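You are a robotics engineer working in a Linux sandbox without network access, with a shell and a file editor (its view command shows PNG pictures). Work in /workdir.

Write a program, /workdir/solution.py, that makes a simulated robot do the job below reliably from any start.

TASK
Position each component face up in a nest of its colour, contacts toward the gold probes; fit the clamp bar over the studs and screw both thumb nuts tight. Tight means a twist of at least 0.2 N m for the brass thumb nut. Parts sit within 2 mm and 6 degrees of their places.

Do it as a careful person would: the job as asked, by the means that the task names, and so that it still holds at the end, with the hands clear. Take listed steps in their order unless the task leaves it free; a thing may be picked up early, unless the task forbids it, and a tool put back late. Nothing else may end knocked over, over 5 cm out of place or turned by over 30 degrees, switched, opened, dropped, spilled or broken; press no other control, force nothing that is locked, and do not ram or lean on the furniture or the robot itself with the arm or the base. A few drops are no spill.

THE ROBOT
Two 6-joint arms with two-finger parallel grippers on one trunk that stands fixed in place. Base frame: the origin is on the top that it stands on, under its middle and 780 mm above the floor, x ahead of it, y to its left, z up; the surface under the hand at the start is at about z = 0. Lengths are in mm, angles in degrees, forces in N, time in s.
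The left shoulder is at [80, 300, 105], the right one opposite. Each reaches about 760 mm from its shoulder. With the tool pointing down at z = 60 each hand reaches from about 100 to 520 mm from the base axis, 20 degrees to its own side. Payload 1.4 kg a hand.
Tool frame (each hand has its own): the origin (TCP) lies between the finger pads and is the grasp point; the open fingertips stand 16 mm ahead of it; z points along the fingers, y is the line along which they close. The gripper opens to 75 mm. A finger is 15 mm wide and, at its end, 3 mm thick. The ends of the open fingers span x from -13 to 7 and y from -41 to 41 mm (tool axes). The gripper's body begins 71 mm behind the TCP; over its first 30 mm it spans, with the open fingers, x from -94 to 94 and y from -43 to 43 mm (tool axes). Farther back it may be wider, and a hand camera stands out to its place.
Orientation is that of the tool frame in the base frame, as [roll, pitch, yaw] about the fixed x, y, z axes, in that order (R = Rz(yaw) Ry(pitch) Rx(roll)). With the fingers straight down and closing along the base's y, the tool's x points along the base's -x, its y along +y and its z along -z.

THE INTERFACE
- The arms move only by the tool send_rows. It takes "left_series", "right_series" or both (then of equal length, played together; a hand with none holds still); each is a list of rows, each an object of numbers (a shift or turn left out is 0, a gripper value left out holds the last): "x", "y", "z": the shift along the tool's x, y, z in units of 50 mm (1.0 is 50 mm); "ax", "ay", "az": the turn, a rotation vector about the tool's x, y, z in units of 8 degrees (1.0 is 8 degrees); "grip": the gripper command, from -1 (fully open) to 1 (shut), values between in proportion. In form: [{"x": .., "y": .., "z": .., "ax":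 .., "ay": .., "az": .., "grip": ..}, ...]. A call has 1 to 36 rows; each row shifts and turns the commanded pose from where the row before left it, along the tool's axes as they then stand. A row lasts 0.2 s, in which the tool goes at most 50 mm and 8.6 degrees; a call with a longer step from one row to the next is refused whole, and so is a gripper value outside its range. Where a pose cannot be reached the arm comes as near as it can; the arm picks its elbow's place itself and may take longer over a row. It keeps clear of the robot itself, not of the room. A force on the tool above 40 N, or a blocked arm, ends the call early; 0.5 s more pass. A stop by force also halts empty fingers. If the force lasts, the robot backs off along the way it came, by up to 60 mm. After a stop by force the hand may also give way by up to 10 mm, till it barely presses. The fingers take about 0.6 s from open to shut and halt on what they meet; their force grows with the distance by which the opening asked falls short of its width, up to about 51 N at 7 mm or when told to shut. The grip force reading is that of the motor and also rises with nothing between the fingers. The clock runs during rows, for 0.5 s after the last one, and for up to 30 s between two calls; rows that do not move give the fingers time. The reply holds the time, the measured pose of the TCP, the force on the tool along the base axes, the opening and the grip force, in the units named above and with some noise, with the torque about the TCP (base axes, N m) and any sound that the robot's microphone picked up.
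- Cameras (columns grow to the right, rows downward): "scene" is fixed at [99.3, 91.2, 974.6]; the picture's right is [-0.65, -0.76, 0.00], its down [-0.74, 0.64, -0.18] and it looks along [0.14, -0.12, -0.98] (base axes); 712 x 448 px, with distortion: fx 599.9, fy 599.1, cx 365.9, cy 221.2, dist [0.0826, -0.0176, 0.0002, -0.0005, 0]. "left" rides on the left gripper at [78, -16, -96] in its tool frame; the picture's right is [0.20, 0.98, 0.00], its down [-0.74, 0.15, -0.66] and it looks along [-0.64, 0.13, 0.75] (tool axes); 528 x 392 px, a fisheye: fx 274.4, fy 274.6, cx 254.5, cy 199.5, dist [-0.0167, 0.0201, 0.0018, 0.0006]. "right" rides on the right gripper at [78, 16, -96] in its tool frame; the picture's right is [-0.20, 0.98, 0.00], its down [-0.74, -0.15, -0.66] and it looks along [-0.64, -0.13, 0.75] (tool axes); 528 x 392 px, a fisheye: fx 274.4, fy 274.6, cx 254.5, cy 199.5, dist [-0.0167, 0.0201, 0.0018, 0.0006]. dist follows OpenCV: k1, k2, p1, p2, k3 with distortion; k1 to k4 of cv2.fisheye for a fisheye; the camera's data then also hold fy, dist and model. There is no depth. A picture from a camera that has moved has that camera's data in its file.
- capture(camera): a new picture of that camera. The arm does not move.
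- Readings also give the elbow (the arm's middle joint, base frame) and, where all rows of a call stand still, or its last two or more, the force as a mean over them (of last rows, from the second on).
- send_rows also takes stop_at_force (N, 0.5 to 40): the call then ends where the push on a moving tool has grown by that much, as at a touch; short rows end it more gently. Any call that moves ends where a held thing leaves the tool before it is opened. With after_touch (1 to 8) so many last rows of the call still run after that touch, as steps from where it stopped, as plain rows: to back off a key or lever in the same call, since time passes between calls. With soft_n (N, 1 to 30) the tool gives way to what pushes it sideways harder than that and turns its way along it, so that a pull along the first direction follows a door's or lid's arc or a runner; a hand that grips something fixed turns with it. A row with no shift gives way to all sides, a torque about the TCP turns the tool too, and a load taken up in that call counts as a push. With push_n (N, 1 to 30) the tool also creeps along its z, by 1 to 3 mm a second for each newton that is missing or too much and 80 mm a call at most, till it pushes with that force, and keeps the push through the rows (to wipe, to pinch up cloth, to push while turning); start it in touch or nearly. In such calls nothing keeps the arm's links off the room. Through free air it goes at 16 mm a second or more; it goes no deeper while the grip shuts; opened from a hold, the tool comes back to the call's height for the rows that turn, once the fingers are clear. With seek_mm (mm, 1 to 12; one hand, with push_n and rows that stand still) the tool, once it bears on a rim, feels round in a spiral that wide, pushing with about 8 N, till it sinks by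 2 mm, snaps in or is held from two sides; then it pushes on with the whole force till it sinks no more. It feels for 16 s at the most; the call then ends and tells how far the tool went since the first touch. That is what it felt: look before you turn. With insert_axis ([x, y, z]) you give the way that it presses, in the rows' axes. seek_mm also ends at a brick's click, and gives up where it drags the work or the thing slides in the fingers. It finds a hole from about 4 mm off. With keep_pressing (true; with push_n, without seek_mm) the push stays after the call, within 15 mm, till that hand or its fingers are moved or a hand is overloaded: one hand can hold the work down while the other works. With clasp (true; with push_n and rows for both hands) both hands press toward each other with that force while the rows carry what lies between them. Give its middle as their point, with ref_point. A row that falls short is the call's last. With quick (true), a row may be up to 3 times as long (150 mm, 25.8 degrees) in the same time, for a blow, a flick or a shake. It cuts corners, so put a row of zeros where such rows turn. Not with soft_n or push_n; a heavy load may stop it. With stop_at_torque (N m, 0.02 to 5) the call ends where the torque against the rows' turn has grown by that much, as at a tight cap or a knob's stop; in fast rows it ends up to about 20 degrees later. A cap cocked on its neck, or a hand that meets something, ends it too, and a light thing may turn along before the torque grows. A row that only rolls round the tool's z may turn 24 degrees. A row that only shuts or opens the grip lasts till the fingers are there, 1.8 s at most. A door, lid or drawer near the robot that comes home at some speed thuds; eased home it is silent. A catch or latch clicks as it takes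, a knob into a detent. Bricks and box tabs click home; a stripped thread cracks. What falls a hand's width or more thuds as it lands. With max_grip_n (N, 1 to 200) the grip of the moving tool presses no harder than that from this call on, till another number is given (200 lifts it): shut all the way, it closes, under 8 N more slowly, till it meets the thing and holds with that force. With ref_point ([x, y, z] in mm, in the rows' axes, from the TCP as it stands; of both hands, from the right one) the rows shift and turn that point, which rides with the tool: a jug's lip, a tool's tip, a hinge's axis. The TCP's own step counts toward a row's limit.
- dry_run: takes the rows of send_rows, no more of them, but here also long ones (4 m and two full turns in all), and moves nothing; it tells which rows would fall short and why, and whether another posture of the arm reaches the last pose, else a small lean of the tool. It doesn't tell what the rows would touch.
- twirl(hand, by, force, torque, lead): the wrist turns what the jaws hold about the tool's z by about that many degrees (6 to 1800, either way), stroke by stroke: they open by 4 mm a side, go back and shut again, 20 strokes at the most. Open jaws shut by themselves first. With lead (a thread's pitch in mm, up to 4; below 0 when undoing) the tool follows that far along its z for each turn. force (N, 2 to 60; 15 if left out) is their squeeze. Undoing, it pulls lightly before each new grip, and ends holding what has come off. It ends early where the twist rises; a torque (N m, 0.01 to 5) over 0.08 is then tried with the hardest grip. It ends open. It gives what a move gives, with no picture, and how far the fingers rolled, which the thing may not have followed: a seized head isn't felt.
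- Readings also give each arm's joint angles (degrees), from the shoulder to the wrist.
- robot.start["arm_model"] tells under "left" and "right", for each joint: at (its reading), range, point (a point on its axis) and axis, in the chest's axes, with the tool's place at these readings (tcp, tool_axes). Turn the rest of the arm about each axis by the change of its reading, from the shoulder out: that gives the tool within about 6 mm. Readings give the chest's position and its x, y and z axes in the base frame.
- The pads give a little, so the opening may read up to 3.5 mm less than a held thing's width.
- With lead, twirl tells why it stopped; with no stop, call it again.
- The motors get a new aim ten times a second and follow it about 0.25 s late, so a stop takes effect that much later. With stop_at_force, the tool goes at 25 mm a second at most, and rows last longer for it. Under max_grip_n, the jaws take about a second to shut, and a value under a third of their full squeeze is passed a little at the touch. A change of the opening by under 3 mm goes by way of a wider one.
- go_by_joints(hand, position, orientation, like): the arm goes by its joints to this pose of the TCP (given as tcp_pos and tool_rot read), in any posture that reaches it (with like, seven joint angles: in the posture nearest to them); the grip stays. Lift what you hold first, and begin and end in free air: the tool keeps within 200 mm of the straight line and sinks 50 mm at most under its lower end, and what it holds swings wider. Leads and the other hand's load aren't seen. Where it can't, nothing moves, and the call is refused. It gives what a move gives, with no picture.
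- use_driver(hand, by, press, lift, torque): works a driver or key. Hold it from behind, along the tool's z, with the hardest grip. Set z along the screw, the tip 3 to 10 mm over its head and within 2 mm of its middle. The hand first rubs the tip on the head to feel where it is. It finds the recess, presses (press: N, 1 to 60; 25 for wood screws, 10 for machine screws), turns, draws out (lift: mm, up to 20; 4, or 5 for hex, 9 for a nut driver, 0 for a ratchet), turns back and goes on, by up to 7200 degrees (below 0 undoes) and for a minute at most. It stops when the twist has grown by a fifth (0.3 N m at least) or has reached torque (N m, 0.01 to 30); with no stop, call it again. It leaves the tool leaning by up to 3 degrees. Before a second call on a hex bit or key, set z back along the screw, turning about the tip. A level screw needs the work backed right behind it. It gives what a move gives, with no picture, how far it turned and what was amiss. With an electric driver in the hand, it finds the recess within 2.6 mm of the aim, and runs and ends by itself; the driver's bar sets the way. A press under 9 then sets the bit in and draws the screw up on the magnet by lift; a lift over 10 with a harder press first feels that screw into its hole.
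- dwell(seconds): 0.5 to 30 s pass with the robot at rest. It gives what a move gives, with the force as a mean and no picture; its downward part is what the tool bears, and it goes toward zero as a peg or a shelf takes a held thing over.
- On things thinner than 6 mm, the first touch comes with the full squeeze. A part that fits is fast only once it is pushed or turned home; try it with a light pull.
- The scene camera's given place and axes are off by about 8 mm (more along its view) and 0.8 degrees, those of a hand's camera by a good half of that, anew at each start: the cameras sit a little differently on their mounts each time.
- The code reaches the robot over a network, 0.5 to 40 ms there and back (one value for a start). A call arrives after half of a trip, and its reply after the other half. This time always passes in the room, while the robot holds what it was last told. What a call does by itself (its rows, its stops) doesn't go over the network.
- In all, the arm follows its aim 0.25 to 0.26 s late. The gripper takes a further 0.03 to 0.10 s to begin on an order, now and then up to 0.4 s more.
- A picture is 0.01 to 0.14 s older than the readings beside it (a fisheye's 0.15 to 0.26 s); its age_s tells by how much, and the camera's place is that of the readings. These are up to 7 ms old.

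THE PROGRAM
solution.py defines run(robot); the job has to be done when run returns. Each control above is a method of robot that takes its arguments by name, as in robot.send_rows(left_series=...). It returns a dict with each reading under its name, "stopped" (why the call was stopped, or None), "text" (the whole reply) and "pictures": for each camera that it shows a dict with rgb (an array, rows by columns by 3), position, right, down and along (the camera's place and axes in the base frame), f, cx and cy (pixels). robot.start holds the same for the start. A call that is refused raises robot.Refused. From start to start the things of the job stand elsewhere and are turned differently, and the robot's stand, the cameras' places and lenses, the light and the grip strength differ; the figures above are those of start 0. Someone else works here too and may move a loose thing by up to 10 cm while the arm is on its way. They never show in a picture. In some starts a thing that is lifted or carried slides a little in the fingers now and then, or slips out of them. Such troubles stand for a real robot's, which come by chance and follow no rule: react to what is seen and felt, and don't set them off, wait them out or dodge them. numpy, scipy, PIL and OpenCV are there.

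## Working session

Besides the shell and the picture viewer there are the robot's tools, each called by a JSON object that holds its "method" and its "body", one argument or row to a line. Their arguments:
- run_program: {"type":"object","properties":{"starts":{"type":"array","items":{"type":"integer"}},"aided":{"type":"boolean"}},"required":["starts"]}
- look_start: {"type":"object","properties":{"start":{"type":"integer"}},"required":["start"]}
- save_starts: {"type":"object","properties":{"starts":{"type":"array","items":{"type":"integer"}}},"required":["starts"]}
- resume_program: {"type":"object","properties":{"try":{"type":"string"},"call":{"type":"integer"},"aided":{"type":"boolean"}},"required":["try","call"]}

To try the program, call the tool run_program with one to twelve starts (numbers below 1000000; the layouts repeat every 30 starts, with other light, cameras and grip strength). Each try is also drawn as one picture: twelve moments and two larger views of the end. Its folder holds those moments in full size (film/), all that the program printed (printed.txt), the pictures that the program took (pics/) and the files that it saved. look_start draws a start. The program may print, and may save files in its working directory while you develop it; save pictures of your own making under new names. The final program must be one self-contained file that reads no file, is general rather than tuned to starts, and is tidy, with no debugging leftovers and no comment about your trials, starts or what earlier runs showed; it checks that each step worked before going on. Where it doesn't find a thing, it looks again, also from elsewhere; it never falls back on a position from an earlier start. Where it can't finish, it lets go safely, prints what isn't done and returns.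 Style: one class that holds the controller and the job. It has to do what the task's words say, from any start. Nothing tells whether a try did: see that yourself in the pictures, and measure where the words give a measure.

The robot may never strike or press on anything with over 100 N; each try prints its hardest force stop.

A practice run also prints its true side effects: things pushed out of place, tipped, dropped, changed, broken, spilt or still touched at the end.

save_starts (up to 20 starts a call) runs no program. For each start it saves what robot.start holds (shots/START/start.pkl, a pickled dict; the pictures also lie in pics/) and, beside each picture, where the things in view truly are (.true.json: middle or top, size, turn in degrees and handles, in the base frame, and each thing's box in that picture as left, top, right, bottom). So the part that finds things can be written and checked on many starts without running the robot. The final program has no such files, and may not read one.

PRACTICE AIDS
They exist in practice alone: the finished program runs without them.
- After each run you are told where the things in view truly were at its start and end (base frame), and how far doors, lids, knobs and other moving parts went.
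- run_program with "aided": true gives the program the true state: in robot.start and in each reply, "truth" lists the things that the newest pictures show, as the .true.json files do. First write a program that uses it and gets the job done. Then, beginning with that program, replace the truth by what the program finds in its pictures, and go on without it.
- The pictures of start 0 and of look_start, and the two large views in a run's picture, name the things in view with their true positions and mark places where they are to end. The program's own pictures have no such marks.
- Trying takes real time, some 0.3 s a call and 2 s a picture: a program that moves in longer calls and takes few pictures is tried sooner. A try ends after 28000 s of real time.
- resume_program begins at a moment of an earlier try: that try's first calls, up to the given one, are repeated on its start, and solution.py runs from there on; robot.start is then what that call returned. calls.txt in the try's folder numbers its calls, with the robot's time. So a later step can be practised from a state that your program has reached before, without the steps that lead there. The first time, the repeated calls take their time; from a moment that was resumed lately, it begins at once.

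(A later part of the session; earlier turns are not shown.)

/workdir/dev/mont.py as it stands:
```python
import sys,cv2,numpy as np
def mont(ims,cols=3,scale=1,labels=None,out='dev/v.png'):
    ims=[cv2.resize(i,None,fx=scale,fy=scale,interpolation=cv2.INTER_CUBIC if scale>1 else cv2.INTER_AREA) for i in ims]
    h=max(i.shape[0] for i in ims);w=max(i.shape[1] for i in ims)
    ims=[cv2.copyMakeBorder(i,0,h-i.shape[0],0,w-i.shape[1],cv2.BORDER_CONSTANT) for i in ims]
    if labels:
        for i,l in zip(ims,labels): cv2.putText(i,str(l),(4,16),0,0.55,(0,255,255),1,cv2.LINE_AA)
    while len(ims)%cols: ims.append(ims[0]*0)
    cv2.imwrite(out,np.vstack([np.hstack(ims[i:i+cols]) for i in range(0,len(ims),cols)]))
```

```bash
cd /workdir; sed -n '421,$p' src/d_job.py
```

```text
        def roomy(tool):
            return risk(tool, 2 * SIZE[part.kind][1] + 13, wary) < 0.12

        bare, risk = bare_mask(self.scene, self.ground), self.risk_from([self.scene])
        middle = (self.tool()[:2, 3] + self.fixture[:2, 3] + [200, 0]) / 3
        grid = itertools.product(range(130, 400, 20), range(-240, 560, 20))
        for wary, (x, y) in itertools.product((10, 0.2), sorted(grid, key=lambda xy: norm(xy - middle))):
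            if min(distance(arm, (x, y)) for arm in self.arms) < NEAREST + 15:
                continue
            choices = []
            for yaw in range(0, 360, 15 if part.kind == "bar" else 30):
                spot = pose(x, y, rz=yaw)
                if not sample(bare, pixels(self.scene, self.footprint(part, spot))).all():
                    continue
                tool = self.resting_tool(part, spot)
                margin = reach_margin(self.arm, pose(z=20) @ tool)
                if margin > 6 and roomy(tool) and (not finishes or any(
                        reach_margin(each.arm, pose(z=20) @ spot @ each.grasp.tool) > 12
                        and roomy(spot @ each.grasp.tool) for each in finishes)):
                    choices.append((margin, spot))
            for _, spot in sorted(choices, key=lambda pair: -pair[0]):
                if self.can_go(self.resting_tool(part, spot)):
                    yield spot
                    break

    # ---- handling

    def pick(self, part, grasp, opening):
        """Close in on a part under the camera's guidance and grip it."""
        self.misses.append(part.pose @ grasp)
        self.travel(part.pose @ grasp, opening=opening)
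        above = SIZE[part.kind][2] - GRIP_HEIGHT[part.kind]
        for height in (above + 16, above + 2, 0.0):
            view = self.without_lookalikes(self.look(), part)
            found, quality = fit_part(view, part.kind, part.pose, [4, 4, 1.5, 1, 1, 3])
            log("  pick", height, unpose(found), round(quality, 2), unpose(inv(found @ grasp) @ self.tool()))  # dev
            if quality < SURE[part.kind]:
                raise Trouble("it is no longer where it was seen")
            part.pose = at_rest(view, part.kind, found)
            if not self.nudge(part.pose @ grasp @ pose(z=-height), stride=20.0):
                raise Trouble("the hand did not get to it")
        self.settle(part.pose @ grasp, [1.5, 2.0, 1.0, 2, 2, 2])
        if norm((part.pose @ grasp - self.tool())[:3, 3]) > 4.5:
            raise Trouble("something is in the way of the hand")
        part.in_hand = inv(grasp)
        part.in_hand[:3, 3] = (inv(self.tool()) @ part.pose)[:3, 3] * [1, 0, 1]
        self.jaws(0.0, max_grip_n=25 if part.kind == "component" else 200)
        log("  width", self.read("gripper_width"), self.read("finger_force"))  # dev
        self.held = part
        self.scene = masked(self.scene, [apply(part.pose, corners(SIZE[part.kind] + [6, 6, 0]))])
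        self.check_hold()
        self.misses.pop()

    def check_hold(self):
        if not -4.0 < self.read("gripper_width") - 2 * SIZE[self.held.kind][1] < 8.0:
            self.release(13.0)
            raise Trouble("it is not in the fingers")

    def watch(self):
        """See how the part sits in the hand, and give the fixture's pose in the same picture."""
        self.check_hold()
        part, tool, view = self.held, self.tool(), self.look()
        expected, plain = tool @ part.in_hand, self.without_lookalikes(view, part)
        found, quality = fit_part(plain, part.kind, expected, [3, 0.5, 3, 0.5, 6, 0.5])
        if quality < SURE[part.kind] + 0.05:
            found, quality = max((fit_part(plain, part.kind, expected @ pose(x, 0, -2, ry=tilt), [3, 1, 3, 2, 6, 2])
                                  for x in (-8, -4, 0, 4, 8) for tilt in (-10, 0, 10)), key=lambda pair: pair[1])
        slide = unpose(inv(expected) @ found)
        free = quality  # dev
        if part.kind == "component":
            # One picture tells little of so small a part's distance and tilt.
            steady, nearly = fit_part(view, part.kind, expected @ pose(z=slide[2] / 4), [2, 0.5, 0.1, 0.02, 0.02, 0.2])
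            if nearly > quality - 0.04:
                found, quality = steady, nearly
        log("   in hand", slide, unpose(inv(expected) @ found), round(free, 3), round(quality, 3), self.read("gripper_width"))  # dev
        if quality < SURE[part.kind] - 0.1:
            raise Trouble("it has shifted in the fingers")
        part.in_hand = inv(tool) @ found
        return self.seen_fixture(view)

    def release(self, gap):
        part, self.held = self.held, None
        part.pose = self.tool() @ part.in_hand
        self.jaws(max(2 * SIZE[part.kind][1], self.read("gripper_width")) + gap)

    def put_down(self, part, finishes=()):
        """Set the part in the hand down on a bare spot of the table."""
        self.rise()
        for spot in self.free_spots(part, finishes):
            log("  spot", unpose(spot))  # dev
            tool = self.resting_tool(part, spot)
            arrived = self.travel(tool)
            self.check_hold()
            view = masked(self.look(), [apply(self.tool() @ part.in_hand, corners(SIZE[part.kind]))], 10)
            spots = pixels(view, self.footprint(part, spot))
            shown = sample(cv2.erode(view.free, np.ones((15, 15))), spots)
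            blocked = np.mean(shown > sample(bare_mask(view, self.ground), spots))
            log("  blocked", blocked)  # dev
            if arrived and blocked < 0.03:
                self.move(pose(z=10) @ tool, stride=20.0)
                self.nudge(pose(z=-2) @ tool, stride=4.0)
                self.release(13.0)
                self.move(self.tool() @ pose(z=-15))
                return
        raise Trouble("there is no room to put it down")

    def fetch(self, part):
        """Get a part into a hand in a grasp that suits its place, by way of the table if need be."""
        for _ in range(ATTEMPTS):
            pick = self.plan(part, self.find(part))
            if pick.arm is not self.arm:
                self.use(pick.arm)
                if not self.can_go(part.pose @ pick.grasp.tool):
                    continue
            symmetric = part.kind != "component"
            spin = pose(rz=pick.grasp.yaw * symmetric)
            part.pose = part.pose @ spin
            self.pick(part, inv(spin) @ pick.grasp.tool, pick.grasp.opening)
            if pick.finish:
                part.place = pick.finish.place @ pose(rz=pick.finish.grasp.yaw * symmetric)
                return
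            self.put_down(part, pick.finishes)
        raise Trouble("no grasp was found that suits its place")

    # ---- fitting

    def jiggle(self, part):
        """Twist and tap the part where it may bear on a rim, toward the camera and then away from it.

        It is left pushed away from the camera.
        """
        start, twist = self.arm.command @ part.in_hand, np.degrees(0.9 / SIZE[part.kind][0])
        for side in np.sign(part.in_hand[0, 0]) * np.array([1, -1]):
            way = [pose(side * (2 + step / 2), 0, 5 * (step % 2 == 0), rz=twist * (-1) ** step) for step in range(6)]
            way = np.repeat([pose(), *way, pose(side * 4.5)], 2, 0)
            self.play([start @ step @ inv(part.in_hand) for step in way[1:-1]])

    def is_down(self, part, place, stage):
        """Whether the part in the hand has come down to a height above its place.

        A component on the guides is only a little higher than in them, but it then shows beside its place.
        """
        at, eye = ((inv(place) @ self.tool() @ frame)[:3, 3] for frame in (part.in_hand, self.arm.mount))
        beside = (at - (eye - at) * at[2] / (eye - at)[2])[:2]
        log("    at", unpose(inv(place) @ self.tool() @ part.in_hand), beside * [-np.sign(eye[0]), 1], self.read("ft_force"))  # dev
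        if part.kind == "component":
            return at[2] < ENTRY["component"] and np.all(np.abs(beside) < 2.3)
        return at[2] < stage + 1

    def insert(self, part):
        """Lower the part in the hand into its place, trying again while it catches on the rim."""
        entry, stages, fixture = ENTRY[part.kind], STAGES[part.kind], self.fixture

        def goal(above, aim=0.0):
            return fixture @ part.place @ pose(aim, 0, above) @ inv(part.in_hand)

        self.travel(goal(entry + 10))
        fixture = self.watch()
        for aim in np.array([0, 0, 1, -1, 0]) + 0.4 * (part.kind == "component"):
            log("  AIM", aim)  # dev
            if 180 - tilt_of(goal(0)) > MOST_LEAN or not self.move(goal(entry + 10), stride=20.0):
                raise Trouble("it sits too far askew in the fingers")
            for above in (6.0, 3.5, 1.5):
                if above > 3:
                    fixture = self.watch()
                self.nudge(goal(entry + above, aim))
                self.is_down(part, fixture @ part.place, 0)  # dev
            for stage in stages:
                self.nudge(goal(stage - 3.5, aim), stride=4.0)
                landed = self.arm.command
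                if not self.is_down(part, fixture @ part.place, stage) or part.kind == "component":
                    if part.kind != "component": log("  JIGGLE")  # dev
                    self.jiggle(part)
                if stage == stages[0]:
                    fixture = self.watch()
                if not self.is_down(part, fixture @ part.place, stage):
                    break
                if self.arm.command is not landed:
                    self.play([landed])
            else:
                return
        raise Trouble("it does not go into its place")

    def gap_under(self, view, nut, seat):
        """How far above the bar a view shows a nut on its stud; None if it does not show it there."""
        view = self.without_lookalikes(view, nut)
        found, quality = max((fit_part(view, "nut", seat @ pose(z=gap), [0.03, 0.03, 3, 0.02, 0.02, 0.02])
                              for gap in (2, 9)), key=lambda pair: pair[1])
        gap = (inv(seat) @ found)[2, 3]
        log("  gap", round(gap, 2), round(quality, 2), unpose(inv(self.tool()) @ found)[:3])  # dev
        return max(gap, 0.0) if quality > SURE["nut"] - 0.15 and -3 < gap < ENTRY["nut"] + 2 else None

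    def shows_in_place(self, view, part):
        place = self.seen_fixture(view) @ part.place
        if part.kind == "nut":
            return self.gap_under(view, part, place) is not None
        found, quality = fit_part(view, part.kind, place, [1, 1, 1, 3, 3, 3])
        miss = unpose(inv(place) @ found)
        log("  check", part.name, miss, round(quality, 2))  # dev
        return quality > SURE[part.kind] and np.all(np.abs(miss) < [2, 2, 2.5, 4.5, 4.5, 5])

    def confirm(self, part, view):
        """Check a fitted part, from elsewhere too if this view leaves a doubt; else count it as loose."""
        spot = (self.fixture @ part.place)[:3, 3]
        views = itertools.chain([view], (self.look_down_on(spot, turn) for turn in (-40, 40)))
        if not any(self.shows_in_place(each, part) for each in views):
            self.fitted = [other for other in self.fitted if other is not part]
            raise Trouble(f"the {part.name} does not sit in its place")

    def fit(self, part):
        """Bring a part to its place and let go of it."""
        if any(other is part for other in self.fitted):
            return
        log("FIT", part.name)  # dev
        self.fetch(part)
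        self.insert(part)
        self.release(9.0)
        self.fitted.append(part)
        self.move(pose(z=20) @ self.tool(), stride=10.0)
        self.confirm(part, self.look())

    def check_all(self, parts):
        """See that these parts are all still in their places, and put back what is not."""
        for part in parts:
            self.fit(part)
        view = self.look_down_on(self.fixture[:3, 3])
        for part in parts:
            self.confirm(part, view)

    # ---- screwing

    def stroke_yaws(self, nut):
        """Put the better arm to work on a nut, and give the tool's yaws along one stroke of it."""
        stud = (self.fixture @ nut.place)[:3, 3]

        def tool(yaw, above=0.0):
            return pointing_down(*stud + (GRIP_HEIGHT["nut"] + TIP + above) * UP, yaw)

        def in_reach(arm):
            return longest_run(bearing(arm, stud) + np.arange(96, -97, -8), lambda yaw: min(
                reach_margin(arm, tool(yaw, above)) for above in (0, 25)) > 2)

        self.use(max(self.arms, key=lambda arm: len(in_reach(arm)) * (2 if arm is self.arm else 1)))
        self.rise()
        yaws = longest_run(in_reach(self.arm), lambda yaw: self.can_go(tool(yaw, -3)))
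        log("  yaws", self.arm.hand, np.array(yaws)[[0, -1]] - bearing(self.arm, stud))  # dev
        if len(yaws) < 5:
            raise Trouble("no hand has room to turn it")
        return yaws

    def twist(self, last_yaw):
        """Turn the gripped nut on in small steps while it resists. Gives the greatest twist it held."""
        start, twists = self.tool(), [0.0]
        room = (yaw_of(start @ pose(ry=180)) - last_yaw + 20) % 360 - 20
        for angle in np.arange(3, min(room, 75), 3):
            self.move(start @ pose(rz=angle))
            twists.append(self.read("ft_torque")[2])
            if min(twists[-2:]) > FIRM or (len(twists) > 4 and max(twists[-4:]) < SNUG / 2):
                break
        log("  twist", twists)  # dev
        return np.minimum(twists, np.roll(twists, 1)).max()

    def tighten(self, nut):
        """Run a nut down its stud, stroke by stroke, and twist it tight on the bar."""
        self.fit(nut)
        yaws, opening = self.stroke_yaws(nut), 2 * SIZE["nut"][1] + 16
        seat, gap, holds = self.fixture @ nut.place, ENTRY["nut"] / 2, []

        def tool(yaw, above):
            return pointing_down(*seat[:3, 3] + (gap + GRIP_HEIGHT["nut"] + TIP + above) * UP, yaw)

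        def sweep(way, above, **options):
            return self.play([nominal_pose(self.arm, tool(yaw, above)) for yaw in way], **options)

        self.travel(tool(yaws[0], 14), opening=opening)
        self.nudge(tool(yaws[0], 14))
        for _ in range(int(12 * 360 / (yaws[0] - yaws[-1]))):
            self.keep_step()
            view = self.look()
            seat = self.seen_fixture(view) @ nut.place
            gap = self.gap_under(view, nut, seat)
            if gap is None:
                self.confirm(nut, view)
                raise Trouble("it was lost from view")
            if holds and (holds[-1] > FIRM or len(holds) > 1):
                if gap > 2.5:
                    raise Trouble("it is stiff before it meets the bar")
                return
            now = yaw_of(self.tool() @ pose(ry=180))
            sweep(yaws[np.argmin(np.abs(wrap(yaws - now)))::-1], 0.5)
            self.jaws(0.0, max_grip_n=200)
            if not sweep(yaws, -3.0, stop_at_torque=SNUG) or self.read("ft_torque")[2] > SNUG:
                held = self.twist(yaws[-1])
                holds += [held] * int(held > TIGHT)
            log("   turned", self.read("ft_force"), self.read("ft_torque"), self.read("gripper_width"))  # dev
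            self.play([read_pose(self.reading, self.arm.hand)], opening=opening)
        raise Trouble("it does not come tight")

    # ---- the whole job

    def recover(self):
        """After trouble: see how things stand now, with nothing left in the hand."""
        if not self.held and self.read("gripper_width") < 30:
            self.jaws(36.0)
        self.look_at_scene()
        if self.held:
            self.put_down(self.held)

    def attempt(self, title, step, *arguments):
        """Do a step, and again after any trouble. Tells whether it worked."""
        for count in range(ATTEMPTS):
            try:
                if count:
                    self.recover()
                step(*arguments)
                mark(self, "s%d" % self.robot.n)  # dev
                return True
            except (Trouble, self.robot.Refused) as trouble:
                print(f"{title}: {trouble}")
                log("TROUBLE", title, trouble)  # dev
        return False

    def steps(self):
        """The steps of the job in their order: a title, a method and its arguments."""
        def part(kind, name, places, colour=None):
            return Record(kind=kind, name=name, colour=colour, places=places, pose=None)

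        nests = [pose(x, y, NEST_FLOOR, rz=90 * np.sign(y)) for x, y in NESTS]
        components = [part("component", f"{colour} component",
                           [nest for nest, own in zip(nests, self.colours) if own == colour], colour)
                      for colour in self.colours]
        steps = [(f"seating a {each.name}", self.fit, each) for each in components]
        steps.append(("checking the components", self.check_all, components))
        steps.append(("fitting the clamp bar", self.fit, part("bar", "clamp bar", [pose(z=COLLAR_TOP)])))
        studs = [pose(x, 0, COLLAR_TOP + SIZE["bar"][2]) for x in (-STUD_X, STUD_X)]
        return steps + [("tightening a thumb nut", self.tighten, part("nut", "thumb nut", studs)) for _ in studs]

    def run(self):
        if not self.attempt("finding the fixture", self.look_at_scene):
            print("Not done: the whole job.")
            return
        steps = self.steps()
        while steps and self.attempt(*steps[0]):
            steps.pop(0)
        self.attempt("clearing the hands", self.recover)
        print("Not done: " + ", ".join(step[0] for step in steps) + "." if steps else "Done.")


def run(robot):
    Job(robot).run()
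```

```bash
cd /workdir; cat src/c_arm.py; cat dev/harness.py dev/runs.py dev/crop.py dev/full.py dev/build.py; ls runs | tail -20
```

```text
# ----------------------------------------------------------------------------------- arms
# The robot's readings and commands follow its nominal model. An arm's errors (24 numbers: base
# pose, joint offsets, joint give per N m, tool pose) lead from those to the true pose.

def make_arm(start, hand):
    model, chest = start["arm_model"][hand], np.array(start["chest position"])
    moving = np.any(model["axis"], axis=1)
    home = pose(*chest + model["tcp"])
    home[:3, :3] = Rotation.from_matrix(np.transpose(model["tool_axes"])).as_matrix()
    command = read_pose(start, hand)
    return Record(hand=hand, moving=moving, home=home, command=command, parked=False,
                  at=np.array(model["at"])[moving], limits=np.array(model["range"])[moving],
                  points=np.array(model["point"])[moving] + chest, axes=unit(np.array(model["axis"])[moving]),
                  mount=inv(command) @ given_pose(start["pictures"][hand]), balance=1.0,
                  errors=np.zeros(24), calibrated=False)


def read_pose(reading, hand):
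    frame = pose(*reading[hand + "_tcp_pos"])
    frame[:3, :3] = Rotation.from_euler("xyz", reading[hand + "_tool_rot"], degrees=True).as_matrix()
    return frame


def turn_about(point, axis, angle):
    result = pose(0, 0, 0, *np.multiply(axis, angle))
    result[:3, 3] = point - result[:3, :3] @ point
    return result


def pointing_down(x=0.0, y=0.0, z=0.0, yaw=0.0):
    """A tool pose with the fingers straight down and the camera looking along yaw."""
    return pose(x, y, z, rz=yaw) @ pose(ry=180)


def bearing(arm, point):
    x, y = point[:2] - arm.points[0, :2]
    return np.degrees(np.arctan2(y, x))


def distance(arm, point):
    return norm(point[:2] - arm.points[0, :2])


def forward(arm, joints):
    """The nominal tool pose, with a point and the direction of each joint's axis."""
    moved, points, axes = np.eye(4), [], []
    for point, axis, angle in zip(arm.points, arm.axes, joints - arm.at):
        points.append(apply(moved, point))
        axes.append(moved[:3, :3] @ axis)
        moved = moved @ turn_about(point, axis, angle)
    return moved @ arm.home, np.array(points), np.array(axes)


def inverse(arm, tool):
    """Joint angles for a nominal tool pose, and how far they are from a limit (below 0: no reach)."""
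    wrist = apply(tool @ inv(arm.home), arm.points[-1])
    joints = np.array([bearing(arm, wrist) * arm.axes[0, 2], 10, 95, 70, 90, 0])
    joints[-1] = unpose(inv(forward(arm, joints)[0]) @ tool)[5] * (arm.axes[-1] @ arm.home[:3, 2])
    for _ in range(12):
        now, points, axes = forward(arm, joints)
        miss = np.r_[wrist - points[-1], unpose(tool @ inv(now))[3:]]
        if norm(miss) < 0.01:
            joints = wrap(joints)
            spare = np.r_[joints - arm.limits[:, 0], arm.limits[:, 1] - joints, joints[2] - STRAIGHT_ELBOW]
            return joints, spare.min()
        slopes = np.c_[np.radians(np.cross(axes, points[-1] - points)), axes]
        step = np.linalg.solve(slopes @ slopes.T + 1e-4 * np.eye(6), slopes @ miss)
        joints = joints + step * min(1.0, 30 / np.abs(step).max())
    return joints, -90.0


def posture(arm, tool):
    """A nominal tool pose with the joints' axes and the torque that gravity puts on them."""
    _, points, axes = forward(arm, inverse(arm, tool)[0])
    centres = np.array([points[1:3].mean(0), points[2:4].mean(0), points[4], apply(tool, [10, 0, -100])])
    weights = np.outer([13, 10, 8, 8], -UP) / 1000
    torques = [np.cross(centres - point, weights)[first:].sum(0) @ axis
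               for point, axis, first in zip(points, axes, (0, 0, 1, 2, 3, 3))]
    return Record(tool=tool, points=points, axes=axes, torques=np.array(torques))


def true_pose(stance, errors):
    base, offsets, give, tool = errors.reshape(4, 6)
    moved = pose(*base)
    for point, axis, angle in zip(stance.points, stance.axes, offsets + give * stance.torques):
        moved = moved @ turn_about(point, axis, angle)
    return moved @ stance.tool @ pose(*tool)


def nominal_pose(arm, goal):
    """The nominal tool pose at which the tool truly stands at goal."""
    tool = goal
    for _ in range(3):
        tool = tool @ inv(true_pose(posture(arm, tool), arm.errors)) @ goal
    return tool


def reach_margin(arm, goal):
    """How many degrees the joints have to spare with the tool at a true pose."""
    return inverse(arm, nominal_pose(arm, goal))[1] if distance(arm, goal[:3, 3]) < 620 else -90.0


def fit_errors(sightings):
    """An arm's errors from pairs of a posture and the true tool pose that was seen in it."""
    spread = np.r_[[25, 25, 2, 0.15, 0.15, 1], [3] * 6, [0.4] * 6, [1, 1, 1, 0.3, 0.3, 0.3]]

    def residuals(scaled):
        misses = [unpose(inv(seen) @ true_pose(stance, scaled * spread)) for stance, seen in sightings]
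        return np.r_[np.ravel(np.divide(misses, [0.5, 0.5, 0.5, 0.2, 0.2, 0.15])), scaled]

    return least_squares(residuals, np.zeros(24), loss="soft_l1", max_nfev=40).x * spread
import lib, pickle, traceback, time, copy
from lib import *
class Recorder:
    def __init__(s,robot):
        s.robot=robot;s.start=robot.start;s.Refused=robot.Refused;s.calls=[];s.truth={};s.npic=0;s.n=0
    def __getattr__(s,name):
        def f(**kw):
            try: r=getattr(s.robot,name)(**kw)
            except s.robot.Refused as e:
                s.n+=1;s.calls.append((name,kw,('refused',str(e))));lib.log('REFUSED',name,e);raise
            s.n+=1
            q=dict(r);q['pictures']={k:{a:b for a,b in p.items() if a!='rgb'} for k,p in r.get('pictures',{}).items()}
            s.calls.append((name,kw,q))
            if 'time' in r: s.time=r['time']
            if r.get('truth'): s.truth=r['truth']
            return r
        return f
def harness(robot,main):
    out=open('out.txt','w');rec=Recorder(robot);rec.time=0;t0=time.time()
    def log(*a,**k): print('[%d %.0f]'%(rec.n,rec.time),*a,file=out,flush=True,**k)
    lib.log=log;lib.mark=checkpoint
    try: main(rec)
    except Exception: traceback.print_exc(file=out);traceback.print_exc()
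    log('real',round(time.time()-t0),'cpu',round(time.process_time()))
    pickle.dump(dict(start=robot.start,calls=rec.calls),open('log.pkl','wb'))
def checkpoint(job,name):
    d={k:v for k,v in vars(job).items() if k!='robot' and (k!='scene' or name=='cal')};pickle.dump(d,open(f'cp_{name}.pkl','wb'));lib.log('CHECKPOINT',name)
def restore(robot,path):
    job=Job.__new__(Job);vars(job).update(pickle.load(open(path,'rb')));job.robot=robot;return job
import glob,pickle,cv2,os
def rundir(name):
    name=str(name)
    return '/workdir/runs/'+name if 'start' in name else (sorted(glob.glob('/workdir/runs/*_start'+name[1:]))[-1] if name[0]=='s' else glob.glob('/workdir/runs/'+name+'*')[0])
def picfiles(run):
    fs=sorted([f for f in glob.glob(run+'/pics/*.png') if not os.path.basename(f).startswith('000_')],key=lambda f:int(os.path.basename(f).split('_')[0]))
    L=pickle.load(open(run+'/log.pkl','rb'))
    ns=[i+1 for i,c in enumerate(L['calls']) if c[0]=='capture']
    return dict(zip(ns,fs[len(fs)-len(ns):])),L
def load(name):
    run=rundir(name);P,L=picfiles(run)
    for n,f in P.items():
        for p in L['calls'][n-1][2]['pictures'].values(): p['rgb']=cv2.imread(f)[...,::-1].copy()
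    return L
def views(name,cp='cal'):
    """call number -> (view unmasked, tool, opening), with the checkpoint's calibration"""
    import lib
    from harness import restore
    lib.log=lambda *a,**k:None
    L=load(name);j=restore(None,rundir(name)+f'/cp_{cp}.pkl');out={};r=L['start']
    for i,(m,kw,rep) in enumerate(L['calls']):
        if isinstance(rep,dict) and 'left_tcp_pos' in rep: r=rep
        if m=='capture' and kw['camera']!='scene':
            j.arm=[a for a in j.arms if a.hand==kw['camera']][0];j.reading=r;t=j.tool()
            v=lib.make_view(rep['pictures'][kw['camera']],t@j.arm.mount,j.arm.balance);w=j.read('gripper_width')
            out[i+1]=lib.Record(raw=v,view=lib.masked(v,[lib.apply(t,s) for s in lib.finger_solids(w)],2),tool=t,width=w,reading=r,arm=j.arm)
    return j,out
import sys,cv2,glob
sys.path.insert(0,'/workdir/dev')
from mont import mont
from runs import *
import os
if os.path.exists("/workdir/dev/v.png"): os.remove("/workdir/dev/v.png")
P,L=picfiles(rundir(sys.argv[1]));x0,y0,x1,y1=map(int,sys.argv[2:6]);sc=float(sys.argv[6]);cols=int(sys.argv[7])
ns=[]
for a in sys.argv[8:]:
    if '-' in a: lo,hi=map(int,a.split('-'));ns+=[n for n in P if lo<=n<=hi]
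    else: ns.append(min(P,key=lambda n:abs(n-int(a))))
mont([cv2.imread(P[n])[y0:y1,x0:x1] for n in ns],cols,sc,ns,'/workdir/dev/v.png')
import sys
sys.path.insert(0,'/workdir/dev')
from harness import *
def run(robot): harness(robot,lib.run)
import glob,sys
s=''.join(l for f in sorted(glob.glob('/workdir/src/[a-z]_*.py')) for l in open(f) if not l.rstrip().endswith('# dev'))
compile(s,'solution.py','exec');open(sys.argv[1] if len(sys.argv)>1 else '/workdir/solution.py','w').write(s)
print(len(s.split('\n')),'lines; longest',max(map(len,s.split('\n'))))
013_start6
014_start0
015_start0
016_start0
017_start0
018_start3
018_start4
018_start6
019_start6
020_start6
021_start6
022_start3
022_start4
022_start6
023_start0
023_start10
023_start15
023_start18
023_start2
023_start7
```

```bash
cd /workdir; dev/sm 023 | cut -c1-400
```

```text
== 023_start0

5 FIT red |S|l 180 0 0 0 32 0.02|A|A|
63 FIT blue |l 0 0 0 0 21 0.1|A|
94 FIT blue |l 180 0 0 0 32 0.16|A|129 !! the blue component does not sit in its place|
132 FIT blue |S|l 90 0 0 0 24 1.09|S|S|spot 190 80|S|l 180 0 0 0 33 0.02|A|
190 FIT yellow |l 180 0 0 0 13 0.14|S|A|A|A|A|
252 FIT yellow |l 0 0 0 0 18 0.29|A|
285 FIT red |l 90 0 0 0 24 0.28|spot 270 100|r 0 0 0 0 15 0.03|S|S|S|A|S|364 !! the red component does not sit in its place|
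367 FIT red |r 180 0 0 0 31 0.96|A|
400 FIT clamp bar|l 180 0 0 0 31 0.37|S|A|
433 FIT thumb nut|l 60 0 0 0 30 0.0|A|S|564 STOP 13 (left hand): the torque grew by the amount asked|twist [0.0 0.14 0.25 0.16 0.1 0.08 0.17 0.27 0.31 0.35 0.39 0.36 0.46 0.49]|S|
580 FIT thumb nut|r 90 -23 0 0 12 0.04|r 90 -23 0 0 12 0.06|r 90 -23 0 0 12 0.05|r 90 -23 0 0 12 0.05|r 90 -23 0 0 12 0.05|r 90 -23 0 0 13 0.06|790 !! no grasp was found that suits its place|
791 FIT thumb nut|r 90 -23 0 0 12 0.06|r 90 -23 0 0 12 0.05|r 60 -23 0 0 10 0.04|r 90 -23 0 0 12 0.05|r 90 -23 0 0 12 0.05|r 90 -23 0 0 12 0.05|1027 !! no grasp was found that suits its place|
1028 FIT thumb nut|r 90 -23 0 0 12 0.05|r 90 -23 0 0 11 0.04|S|r 90 -23 0 0 12 0.04|l 30 0 0 0 25 0.01|A|S|S|1270 STOP 13 (left hand): the torque grew by the amount asked|twist [0.0 0.17 0.21 0.25 0.31 0.38 0.39 0.41 0.35 0.28 0.34 0.32 0.17 0.23 0.25 0.41 0.47]|real 1305 cpu 136|
== 023_start10

5 FIT red |S|l 0 23 20 -17 25 0.25|spot 290 40|S|l 0 0 0 0 33 0.0|S|A|
122 FIT yellow |l 180 0 0 0 30 0.15|S|A|
156 FIT yellow |l 180 0 0 0 37 0.09|176 !! something is in the way of the hand|S|
181 FIT yellow |l 180 0 0 0 37 0.07|197 !! something is in the way of the hand|S|
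202 FIT yellow |l 180 -15 0 0 43 0.11|spot 290 40|S|l 0 0 0 0 33 0.0|S|A|
263 FIT blue |l 0 0 0 0 36 0.56|285 !! something is in the way of the hand|S|
290 FIT blue |l 0 -23 0 0 41 0.38|302 !! it is no longer where it was seen|
306 FIT blue |l 0 -15 0 0 44 0.46|S|spot 290 40|S|l 0 0 0 0 32 0.0|S|A|
369 FIT blue |S|l 270 0 0 0 16 0.08|spot 270 160|l 0 0 0 0 37 0.03|S|A|
428 FIT red |l 0 0 0 0 38 0.23|A|
465 FIT clamp bar|l 0 0 0 0 36 0.69|S|A|
494 FIT thumb nut|l 60 0 0 0 34 0.02|A|624 STOP 12 (left hand): the torque grew by the amount asked|twist [0.0 0.17 0.24 0.29 0.34 0.43 0.43]|
632 FIT thumb nut|S|l 150 0 0 0 34 0.29|S|A|S|829 STOP 4 (left hand): the torque grew by the amount asked|twist [0.0 0.09 0.18 0.19 0.26 0.31 0.33 0.37 0.41 0.52]|S|real 1195 cpu 92|
== 023_start15

5 FIT red |S|l 180 0 0 0 31 0.06|S|A|
58 FIT yellow |r 0 0 0 0 7 0.11|S|85 !! it is no longer where it was seen|
88 FIT yellow |l 270 -15 0 0 23 0.05|S|S|spot 170 -20|S|l 0 0 0 0 27 0.0|S|A|
146 FIT yellow |S|l 270 0 0 0 31 0.01|spot 170 60|l 180 0 0 0 33 0.03|S|A|
200 FIT blue |l 180 0 0 0 22 0.06|S|A|
232 FIT blue |l 180 0 0 0 33 0.05|S|spot 130 140|S|l 0 0 0 0 18 0.0|A|
288 FIT red |S|l 0 0 0 0 33 0.05|A|A|A|A|A|355 !! it does not go into its place|S|spot 130 140|
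368 FIT red |l 0 0 0 0 32 0.0|A|A|A|A|A|434 !! it does not go into its place|S|spot 130 140|
447 FIT red |S|l 0 0 0 0 32 0.0|A|A|496 !! the red component does not sit in its place|S|
500 FIT red |l 270 0 0 0 16 0.74|spot 270 220|l 0 0 0 0 33 0.0|A|A|A|A|591 TROUBLE checking the s the red component does not sit in its place|
594 FIT red |l 180 0 0 0 17 1.19|S|S|A|A|A|S|
655 FIT clamp bar|l 0 0 0 0 18 0.26|S|A|
684 FIT thumb nut|l 240 0 0 0 31 0.02|S|A|809 STOP 12 (left hand): the torque grew by the amount asked|twist [0.0 0.14 0.18 0.25 0.26 0.3 0.38 0.45 0.43]|S|
820 FIT thumb nut|S|l 60 0 0 0 26 0.01|S|S|A|941 STOP 12 (right hand): the torque grew by the amount asked|twist [0.0 0.08 0.18 0.26 0.27 0.3 0.36 0.37 0.42 0.43]|S|real 1626 cpu 176|
== 023_start18

5 FIT red |S|S|l 180 0 0 0 31 0.11|S|A|A|A|A|A|
96 FIT yellow |l 0 0 0 0 31 0.09|S|A|A|A|A|A|
168 FIT yellow |l 0 0 0 0 30 0.11|S|spot 170 60|l 180 0 0 0 30 0.0|S|A|
223 FIT blue |S|l 0 0 0 0 30 0.14|A|
255 FIT blue |l 180 0 0 0 28 0.09|S|A|A|
296 FIT red |l 180 15 0 0 9 0.2|spot 190 -40|l 0 0 0 0 25 0.0|S|S|A|
355 FIT clamp bar|l 0 0 0 0 28 0.36|S|S|A|
385 FIT thumb nut|S|l 240 0 0 0 17 0.07|S|A|S|515 STOP 11 (left hand): the torque grew by the amount asked|twist [0.0 0.12 0.19 0.22 0.3 0.28 0.36 0.32 0.24 0.25 0.33 0.47 0.47]|
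529 FIT thumb nut|S|l 90 0 0 0 17 0.13|S|A|S|854 STOP 4 (left hand): the torque grew by the amount asked|twist [0.0 0.1 0.34 0.33 0.29 0.3 0.35 0.31 0.15 0.18 0.28]|S|870 STOP 3 (left hand): the torque grew by the amount asked|twist [0.0 0.2 0.27 0.39 0.46 0.5]|S|S|real 1407 cpu 127|
== 023_start2

5 FIT red |S|S|l 180 0 0 0 28 0.18|A|
56 FIT yellow |S|l 0 0 0 0 24 0.35|S|A|
91 FIT yellow |l 180 0 0 0 30 0.16|S|A|
123 FIT blue |l 270 0 0 0 30 0.17|spot 390 100|S|l 0 0 0 0 19 0.11|A|
181 FIT blue |l 180 0 0 0 16 0.13|A|
212 FIT red |l 180 0 0 0 31 0.11|S|S|A|
248 FIT clamp bar|l 0 0 0 0 28 0.58|S|A|
277 FIT thumb nut|S|l 90 0 0 0 30 0.01|S|A|409 STOP 12 (left hand): the torque grew by the amount asked|twist [0.0 0.13 0.14 0.25 0.28 0.39 0.39 0.44 0.44]|
419 FIT thumb nut|l 180 -46 0 0 29 0.15|S|S|spot 150 -100|S|l 270 0 0 0 15 0.0|472 STOP 6 (left hand): the held thing left the tool|474 !! it is not in the fingers|
477 FIT thumb nut|l 270 0 0 0 16 0.0|S|A|S|S|S|S|604 STOP 10 (left hand): the torque grew by the amount asked|twist [0.0 0.1 0.2 0.25 0.28 0.35 0.4 0.43 0.46]|S|real 899 cpu 69|
== 023_start7

5 FIT red |S|S|S|l 0 0 0 0 24 0.02|A|47 !! it is not in the fingers|S|
52 FIT red |S|r 180 0 0 0 40 0.01|S|S|S|S|S|S|A|A|A|A|A|149 !! it does not go into its place|spot 170 80|
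161 FIT red |S|r 180 0 0 0 10 0.0|S|A|A|A|A|A|230 !! it does not go into its place|S|spot 170 80|
243 FIT red |S|r 180 0 0 0 10 0.0|A|A|A|A|A|314 !! it does not go into its place|S|spot 170 80|
327 FIT red |S|r 180 0 0 0 10 0.0|S|A|A|A|A|A|396 !! it does not go into its place|spot 170 80|
408 FIT red |r 180 0 0 0 10 0.0|S|A|A|A|A|A|477 !! it does not go into its place|spot 170 80|real 690 cpu 51|
```

```bash
cd /workdir; W=200 dev/lg 023_start15 288 370 'cand\|lookout\|settle\|guesses'
```

```text
[288 360]    fixture [ 0.74  0.92 -0.89 -0.13 -0.07 -0.02] 1.0 183
[288 360]   check blue component [ 0.03 -0.16 -0.44  0.68 -1.31  0.67] 0.87
[288 360] CHECKPOINT s288
[288 360] FIT red component
[289 362]    SYNC [-0.73 -1.28 -4.06  0.3  -0.4   0.  ]
[293 364]   plan [('l', 0, 0, 0, 0, 33, 0.05, (35, 0.03), 10, 35), ('l', 0, -15, 0, 0, 35, 0.07, (33, 0.04), None, 5), ('l', 180, 15, 0, 0, 32, 0.07, (33, 0.18), None, 4), ('l', 0, -23, 0, 0, 35, 0.05
[294 364]   chosen ('l', 0, 0, 0, 0, 33, 0.05, (35, 0.03), 10, 35)
[296 369]   pick 20.0 [208.3  141.11  -0.18  -0.06  -2.    24.13] 0.95 [ -1.47  -1.3  -72.19  -0.78   1.91  -0.2 ]
[298 370]   pick 6.0 [207.75 141.24  -0.24   1.22  -1.79  24.03] 0.94 [ -2.02  -2.13 -22.31   1.09   1.71  -0.4 ]
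[300 371]   pick 0.0 [207.23 141.31   0.05   0.76  -1.73  23.98] 0.94 [-0.67 -0.45 -5.73  0.55  1.78 -0.06]
[302 374]   width 23.4 21.7
[305 378]    in hand [-0.88  0.47 -2.47  0.13 10.97  0.63] [ 0.5   0.32 -0.57  0.   -0.   -0.11] 0.881 0.88 23.4
[305 378]    fixture [-0.63 -0.26 -0.41 -0.18  0.06 -0.07] 0.99 190
[305 378]   AIM 0.4
[307 382]    in hand [ 0.02 -0.3   0.47 -1.16 -1.8  -0.97] [-0.08 -0.02  0.18 -0.   -0.   -0.05] 0.89 0.892 23.4
[307 382]    fixture [-1.1   0.67 -0.92 -0.18 -0.02 -0.11] 0.98 178
[308 385]     at [ 1.78 -0.04  8.86 -0.16  0.04 -0.04] [7.54 1.3 ] [-0.2, -0.4, 1.0]
[309 385]    in hand [-1.25 -0.03 -1.85 -0.4  10.42  0.1 ] [ 0.23  0.03 -0.41 -0.   -0.   -0.05] 0.88 0.876 23.4
[309 385]    fixture [-0.98  0.72 -0.32 -0.2   0.12 -0.05] 0.98 173
[310 388]     at [-0.78  0.77  3.51  0.59  0.33 -0.24] [1.48 1.33] [2.8, -3.5, -0.1]
[311 389]     at [-0.02  0.24  2.36  0.09  0.05 -0.15] [1.52 0.61] [1.4, -2.0, 0.0]
[312 390]     at [ 0.73 -0.68 -0.16 -0.11 -0.15  0.15] [ 0.62 -0.7 ] [1.2, -2.2, -0.5]
[315 397]    in hand [-2.14 -0.1  -1.23 -0.85 12.94  0.87] [-2.14 -0.1  -1.23 -0.85 12.94  0.87] 0.878 0.878 23.4
[315 397]    fixture [ 0.61  1.13 -0.09 -0.09 -0.29  0.36] 0.98 176
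[315 397]     at [ 0.39 -2.95 -1.37 -1.31 12.79  0.26] [-0.47 -3.14] [-3.8, 6.4, -1.4]
[315 397]   AIM 0.4
[317 400]    in hand [ 0.74  0.09  0.73  1.22 -5.21 -0.4 ] [ 0.06 -0.02  0.2   0.   -0.   -0.25] 0.899 0.886 23.4
[317 400]    fixture [-0.61 -0.05  0.71 -0.28  0.02  0.12] 0.94 170
[318 403]     at [-0.19 -0.4   9.33  0.21 -0.23  0.3 ] [9.27 1.46] [1.7, -2.5, 0.2]
[319 403]    in hand [ 0.48 -0.06  0.47  0.6  -4.14 -0.69] [-0.1  -0.08  0.13  0.   -0.   -0.21] 0.898 0.888 23.4
[319 403]    fixture [-0.95  0.23  0.65 -0.3  -0.04  0.19] 0.98 174
[320 406]     at [ 0.16 -0.07  6.04 -0.04 -0.09  0.08] [6.26 1.1 ] [-0.4, -1.8, -0.1]
[321 407]     at [-0.62 -0.47  5.14 -0.05 -0.19 -0.22] [4.6 0.5] [-2.2, 4.2, -1.8]
[322 408]     at [ 1.39 -0.73  1.71 -0.34 -0.38 -0.1 ] [ 3.13 -0.41] [-0.1, -1.0, 0.8]
[325 415]    in hand [  0.91  -0.1    2.53   0.76 -14.55  -0.59] [-0.6  -0.2   0.61  0.   -0.   -0.15] 0.894 0.885 23.4
[325 415]    fixture [ 0.04 -0.56 -0.06 -0.3  -0.05  0.35] 0.96 158
[325 415]     at [ 3.18 -2.86  2.51 -0.58 -0.25 -1.15] [ 5.74 -2.45] [-1.7, 4.3, -0.6]
[325 415]   AIM 1.4
[327 418]    in hand [  2.09   0.02   1.38  -0.05 -14.48  -1.29] [-0.26 -0.07  0.32  0.   -0.   -0.17] 0.889 0.878 23.4
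[327 418]    fixture [-0.59 -0.09  0.91 -0.28 -0.03  0.17] 0.96 165
[328 421]     at [ 1.83 -1.02 12.58 -0.31 -0.11  0.21] [14.51  1.44] [0.8, -0.5, -0.8]
[329 421]    in hand [  1.67  -0.08   1.78  -0.53 -14.4   -1.48] [-0.39 -0.12  0.4   0.   -0.   -0.13] 0.904 0.89 23.4
[329 421]    fixture [-0.71 -0.16  0.6  -0.25  0.06  0.17] 0.98 175
[330 424]     at [ 1.36 -0.32  6.84 -0.22 -0.13  0.08] [8.27 1.03] [0.8, -1.6, 0.0]
[331 425]     at [ 1.66  0.21  6.64 -0.12 -0.14  0.2 ] [8.37 1.55] [-0.1, 1.3, -0.5]
[332 426]     at [ 1.47 -0.   -0.06 -0.04 -0.13 -0.28] [ 1.41 -0.01] [-1.2, 2.0, 1.4]
[335 433]    in hand [  2.32   0.23   1.11   0.16 -14.67  -0.43] [-0.26 -0.01  0.24  0.   -0.   -0.  ] 0.896 0.89 23.4
[335 433]    fixture [ 0.08 -0.86  0.12 -0.27 -0.02  0.34] 0.97 161
[335 433]     at [ 5.03 -2.28  0.56 -0.24 -0.3  -0.78] [ 5.61 -2.17] [-1.4, 2.4, 0.3]
[335 433]   AIM -0.6
[337 436]    in hand [  2.24  -0.08   0.88  -1.17 -13.16  -1.59] [-0.19 -0.07  0.17  0.   -0.   -0.08] 0.895 0.881 23.4
[337 436]    fixture [-0.83  0.24  1.1  -0.29  0.09  0.18] 0.97 170
[338 439]     at [-0.35 -0.25 10.55  0.12  0.09  0.26] [10.22  1.94] [0.0, -0.3, -1.4]
[339 439]    in hand [  2.78   0.24   0.72  -0.29 -14.68  -0.93] [-0.11 -0.06  0.13  0.   -0.   -0.04] 0.903 0.884 23.4
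[339 439]    fixture [-0.95  0.05  0.64 -0.31  0.01  0.19] 0.98 174
[340 442]     at [ 0.21 -1.94  8.35 -0.46 -0.19  0.19] [ 8.64 -0.29] [1.8, -0.4, 0.6]
[341 443]     at [-1.04  0.36  3.86 -0.27 -0.28 -0.17] [2.87 1.11] [2.8, -5.1, 1.0]
[342 444]     at [-0.01  0.44  0.76 -0.08 -0.19 -0.02] [0.76 0.59] [-0.6, 1.2, 0.0]
[345 451]    in hand [ 1.69  0.26  0.32  0.04 -8.28 -0.24] [-0.01  0.06  0.05 -0.   -0.   -0.01] 0.906 0.893 23.4
[345 451]    fixture [ 0.   -0.8   0.3  -0.25  0.01  0.34] 0.96 158
[345 451]     at [ 3.47 -1.54  0.84 -0.1  -0.33 -0.69] [ 4.33 -1.38] [-0.4, -1.1, 1.4]
[345 451]   AIM 0.4
[347 452]    in hand [  3.09   0.29   0.29  -0.35 -14.42  -0.61] [-0.05 -0.02  0.04  0.   -0.   -0.02] 0.897 0.885 23.4
[347 452]    fixture [-0.83 -0.03  1.62 -0.38  0.11  0.09] 0.95 167
[348 455]     at [0.84 1.38 9.9  0.22 0.28 0.19] [10.7   3.45] [0.8, -1.3, -0.2]
[349 455]    in hand [  2.59   0.15   0.78  -0.32 -14.21  -0.91] [-0.15 -0.05  0.16  0.   -0.   -0.05] 0.903 0.886 23.4
[349 455]    fixture [-0.56 -0.14  0.62 -0.21  0.    0.21] 0.96 172
[350 458]     at [ 1.84 -1.98 10.43 -0.47 -0.38 -0.12] [12.46  0.05] [0.3, -0.8, -0.4]
[351 459]     at [ 0.16  0.39  2.97 -0.07 -0.09 -0.02] [3.16 0.99] [-0.1, 0.7, 0.6]
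[352 460]     at [ 0.81 -0.96  0.95 -0.37 -0.29  0.  ] [ 1.77 -0.77] [0.4, -0.5, 1.0]
[355 467]    in hand [ 0.64  0.13  0.35  0.1  -4.53 -0.17] [-0.15  0.03  0.07  0.   -0.   -0.  ] 0.908 0.896 23.4
[355 467]    fixture [ 0.08 -0.83  0.3  -0.22  0.03  0.37] 0.97 162
[355 467]     at [ 3.82 -2.76  1.09 -0.37 -0.26 -0.75] [ 4.92 -2.56] [-0.2, 0.2, 1.6]
[355 467] TROUBLE seating a red component it does not go into its place
[356 469]    SYNC [-1.88 -1.53 -2.31  0.28 -0.2  -0.1 ]
[360 476] scene [284.66 -15.61   0.     0.     0.    85.95]
[360 476] bins [(array([276., 318.], dtype=float32), array([430., 421.], dtype=float32)), (array([276., 454.], dtype=float32), array([432., 550.], dtype=float32))]
[361 476]   spot [130. 140.   0.   0.   0.   0.]
[364 483]   blocked 0.0
[368 488] FIT red component
```

```bash
cd /workdir; python3 dev/crop.py 023_start15 170 130 370 300 2.2 4 300-335; echo
```

```text
(no output)
```

View /workdir/dev/v.png

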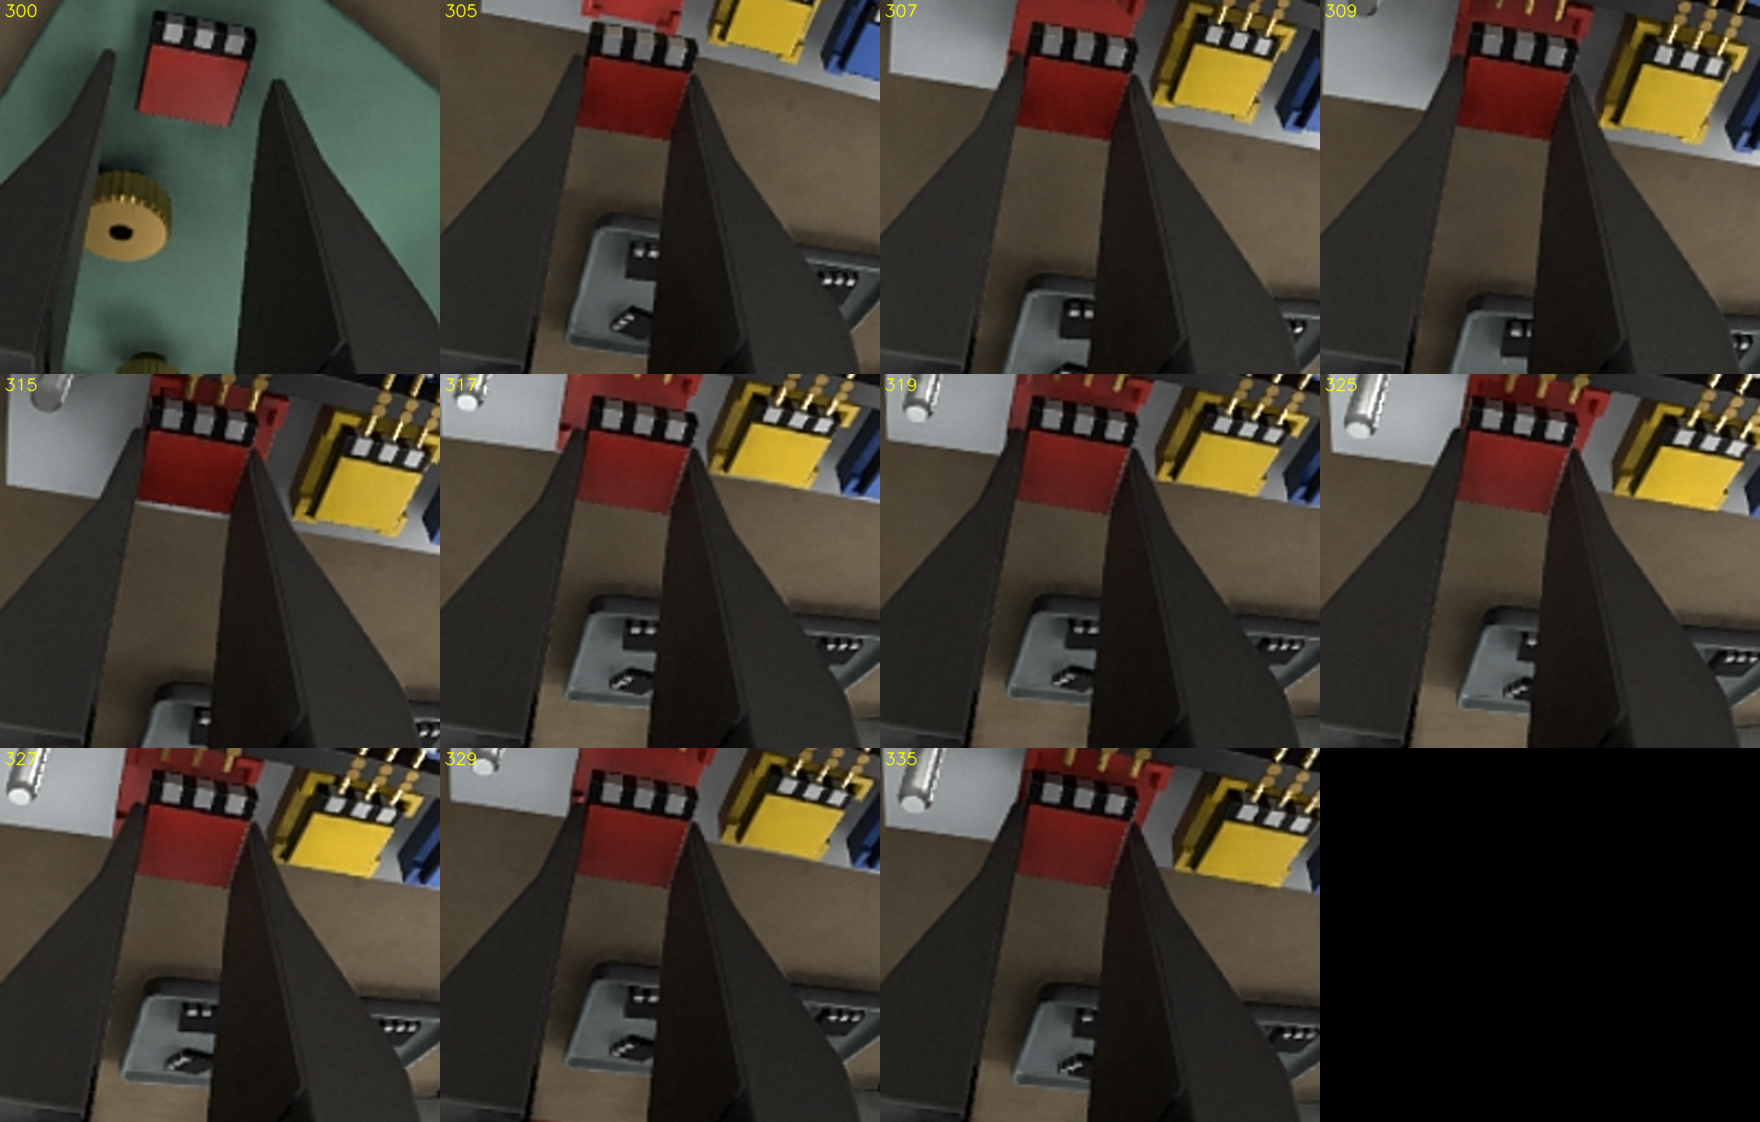

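```bash
cd /workdir; cat dev/fr2.py; cat dev/drift.py; cat dev/lib.py
```

```text
from fr import *
def load8():
    L=pickle.load(open(runs.rundir('008')+'/log.pkl','rb'));arm=make_arm(pickle.load(open('../shots/5/start.pkl','rb')),'left');C=read_pose(L['start'],'left');out=[]
    for i,(m,kw,r) in enumerate(L['calls']):
        for row in kw['left_series']: C=C@pose(*np.array([row.get(k,0) for k in('x','y','z','ax','ay','az')])*[50,50,50,8,8,8])
        out.append((len(kw['left_series'])-1,inverse(arm,C)[0],inverse(arm,read_pose(r,'left'))[0],r['left_tcp_pos'][2]-L['start']['left_tcp_pos'][2]))
    return arm,out
arm,S=load8()
c=np.array([s[1] for s in S]);q=np.array([s[2] for s in S]);free=np.array([s[3]>3 for s in S]);ok=free[1:]&free[:-1]
dc,dq=np.diff(c,axis=0),np.diff(q,axis=0)
print('lag std',(c-q)[free].std(0))
for k in range(6):
    best=[]
    for f in (0,.1,.15,.2,.25,.3,.4):
      for a in (0,.3,.6,1):
        s=0;E=[];m=(c-q)[free,k].mean()
        for i in range(len(dc)):
            s=(1-a)*s+a*(c[i,k]-q[i,k]-m)
            t=s+dc[i,k];p=t-np.clip(t,-f,f);E.append(dq[i,k]-p)
            s=np.clip(t,-f,f) if abs(dq[i,k])<.06 else f*np.sign(dq[i,k])
        best.append((round(np.std(np.array(E)[ok]),3),f,a))
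    print(k,sorted(best)[:3],best[0],dq[ok,k].std())
for i in range(40,80): print(S[i+1][0],ok[i],dc[i],dq[i],(c-q)[i+1])
import sys;sys.path.insert(0,'/workdir/dev')
from lib import *
L=pickle.load(open(f'runs/{sys.argv[1]}/log.pkl','rb'));lo,hi=map(int,sys.argv[2:4]);least=int(sys.argv[4]) if len(sys.argv)>4 else 0
cmd={h:read_pose(L['start'],h) for h in('left','right')}
for i,(m,kw,r) in enumerate(L['calls']):
    if not isinstance(r,dict): continue
    if m=='go_by_joints':
        h=kw['hand'];cmd[h]=read_pose({h+'_tcp_pos':kw['position'],h+'_tool_rot':kw['orientation']},h)
    elif m=='send_rows':
        h='left' if 'left_series' in kw else 'right'
        for row in kw[h+'_series']: cmd[h]=cmd[h]@pose(*np.array([row.get(k,0) for k in('x','y','z','ax','ay','az')])*[50,50,50,8,8,8])
        if r['stopped']: cmd[h]=read_pose(r,h)
    else: continue
    if lo<=i+1<=hi and len(kw.get(h+'_series',[0]*99))>=least:
        now=read_pose(r,h);print(i+1,m[:4],len(kw.get(h+'_series',[])),[k for k in kw if 'series' not in k][:1],cmd[h][:3,3].round(),round(yaw_of(cmd[h])),(now-cmd[h])[:3,3].round(1),unpose(now@inv(cmd[h]))[3:].round(1),r[h+'_ft_force'],r[h+'_gripper_width'])
import glob as _g, pickle, json, time, sys, os
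for _f in sorted(_g.glob('/workdir/src/[a-z]_*.py')):
    exec(compile(open(_f).read(), _f, 'exec'))
np.set_printoptions(precision=2,suppress=True,linewidth=200)
```

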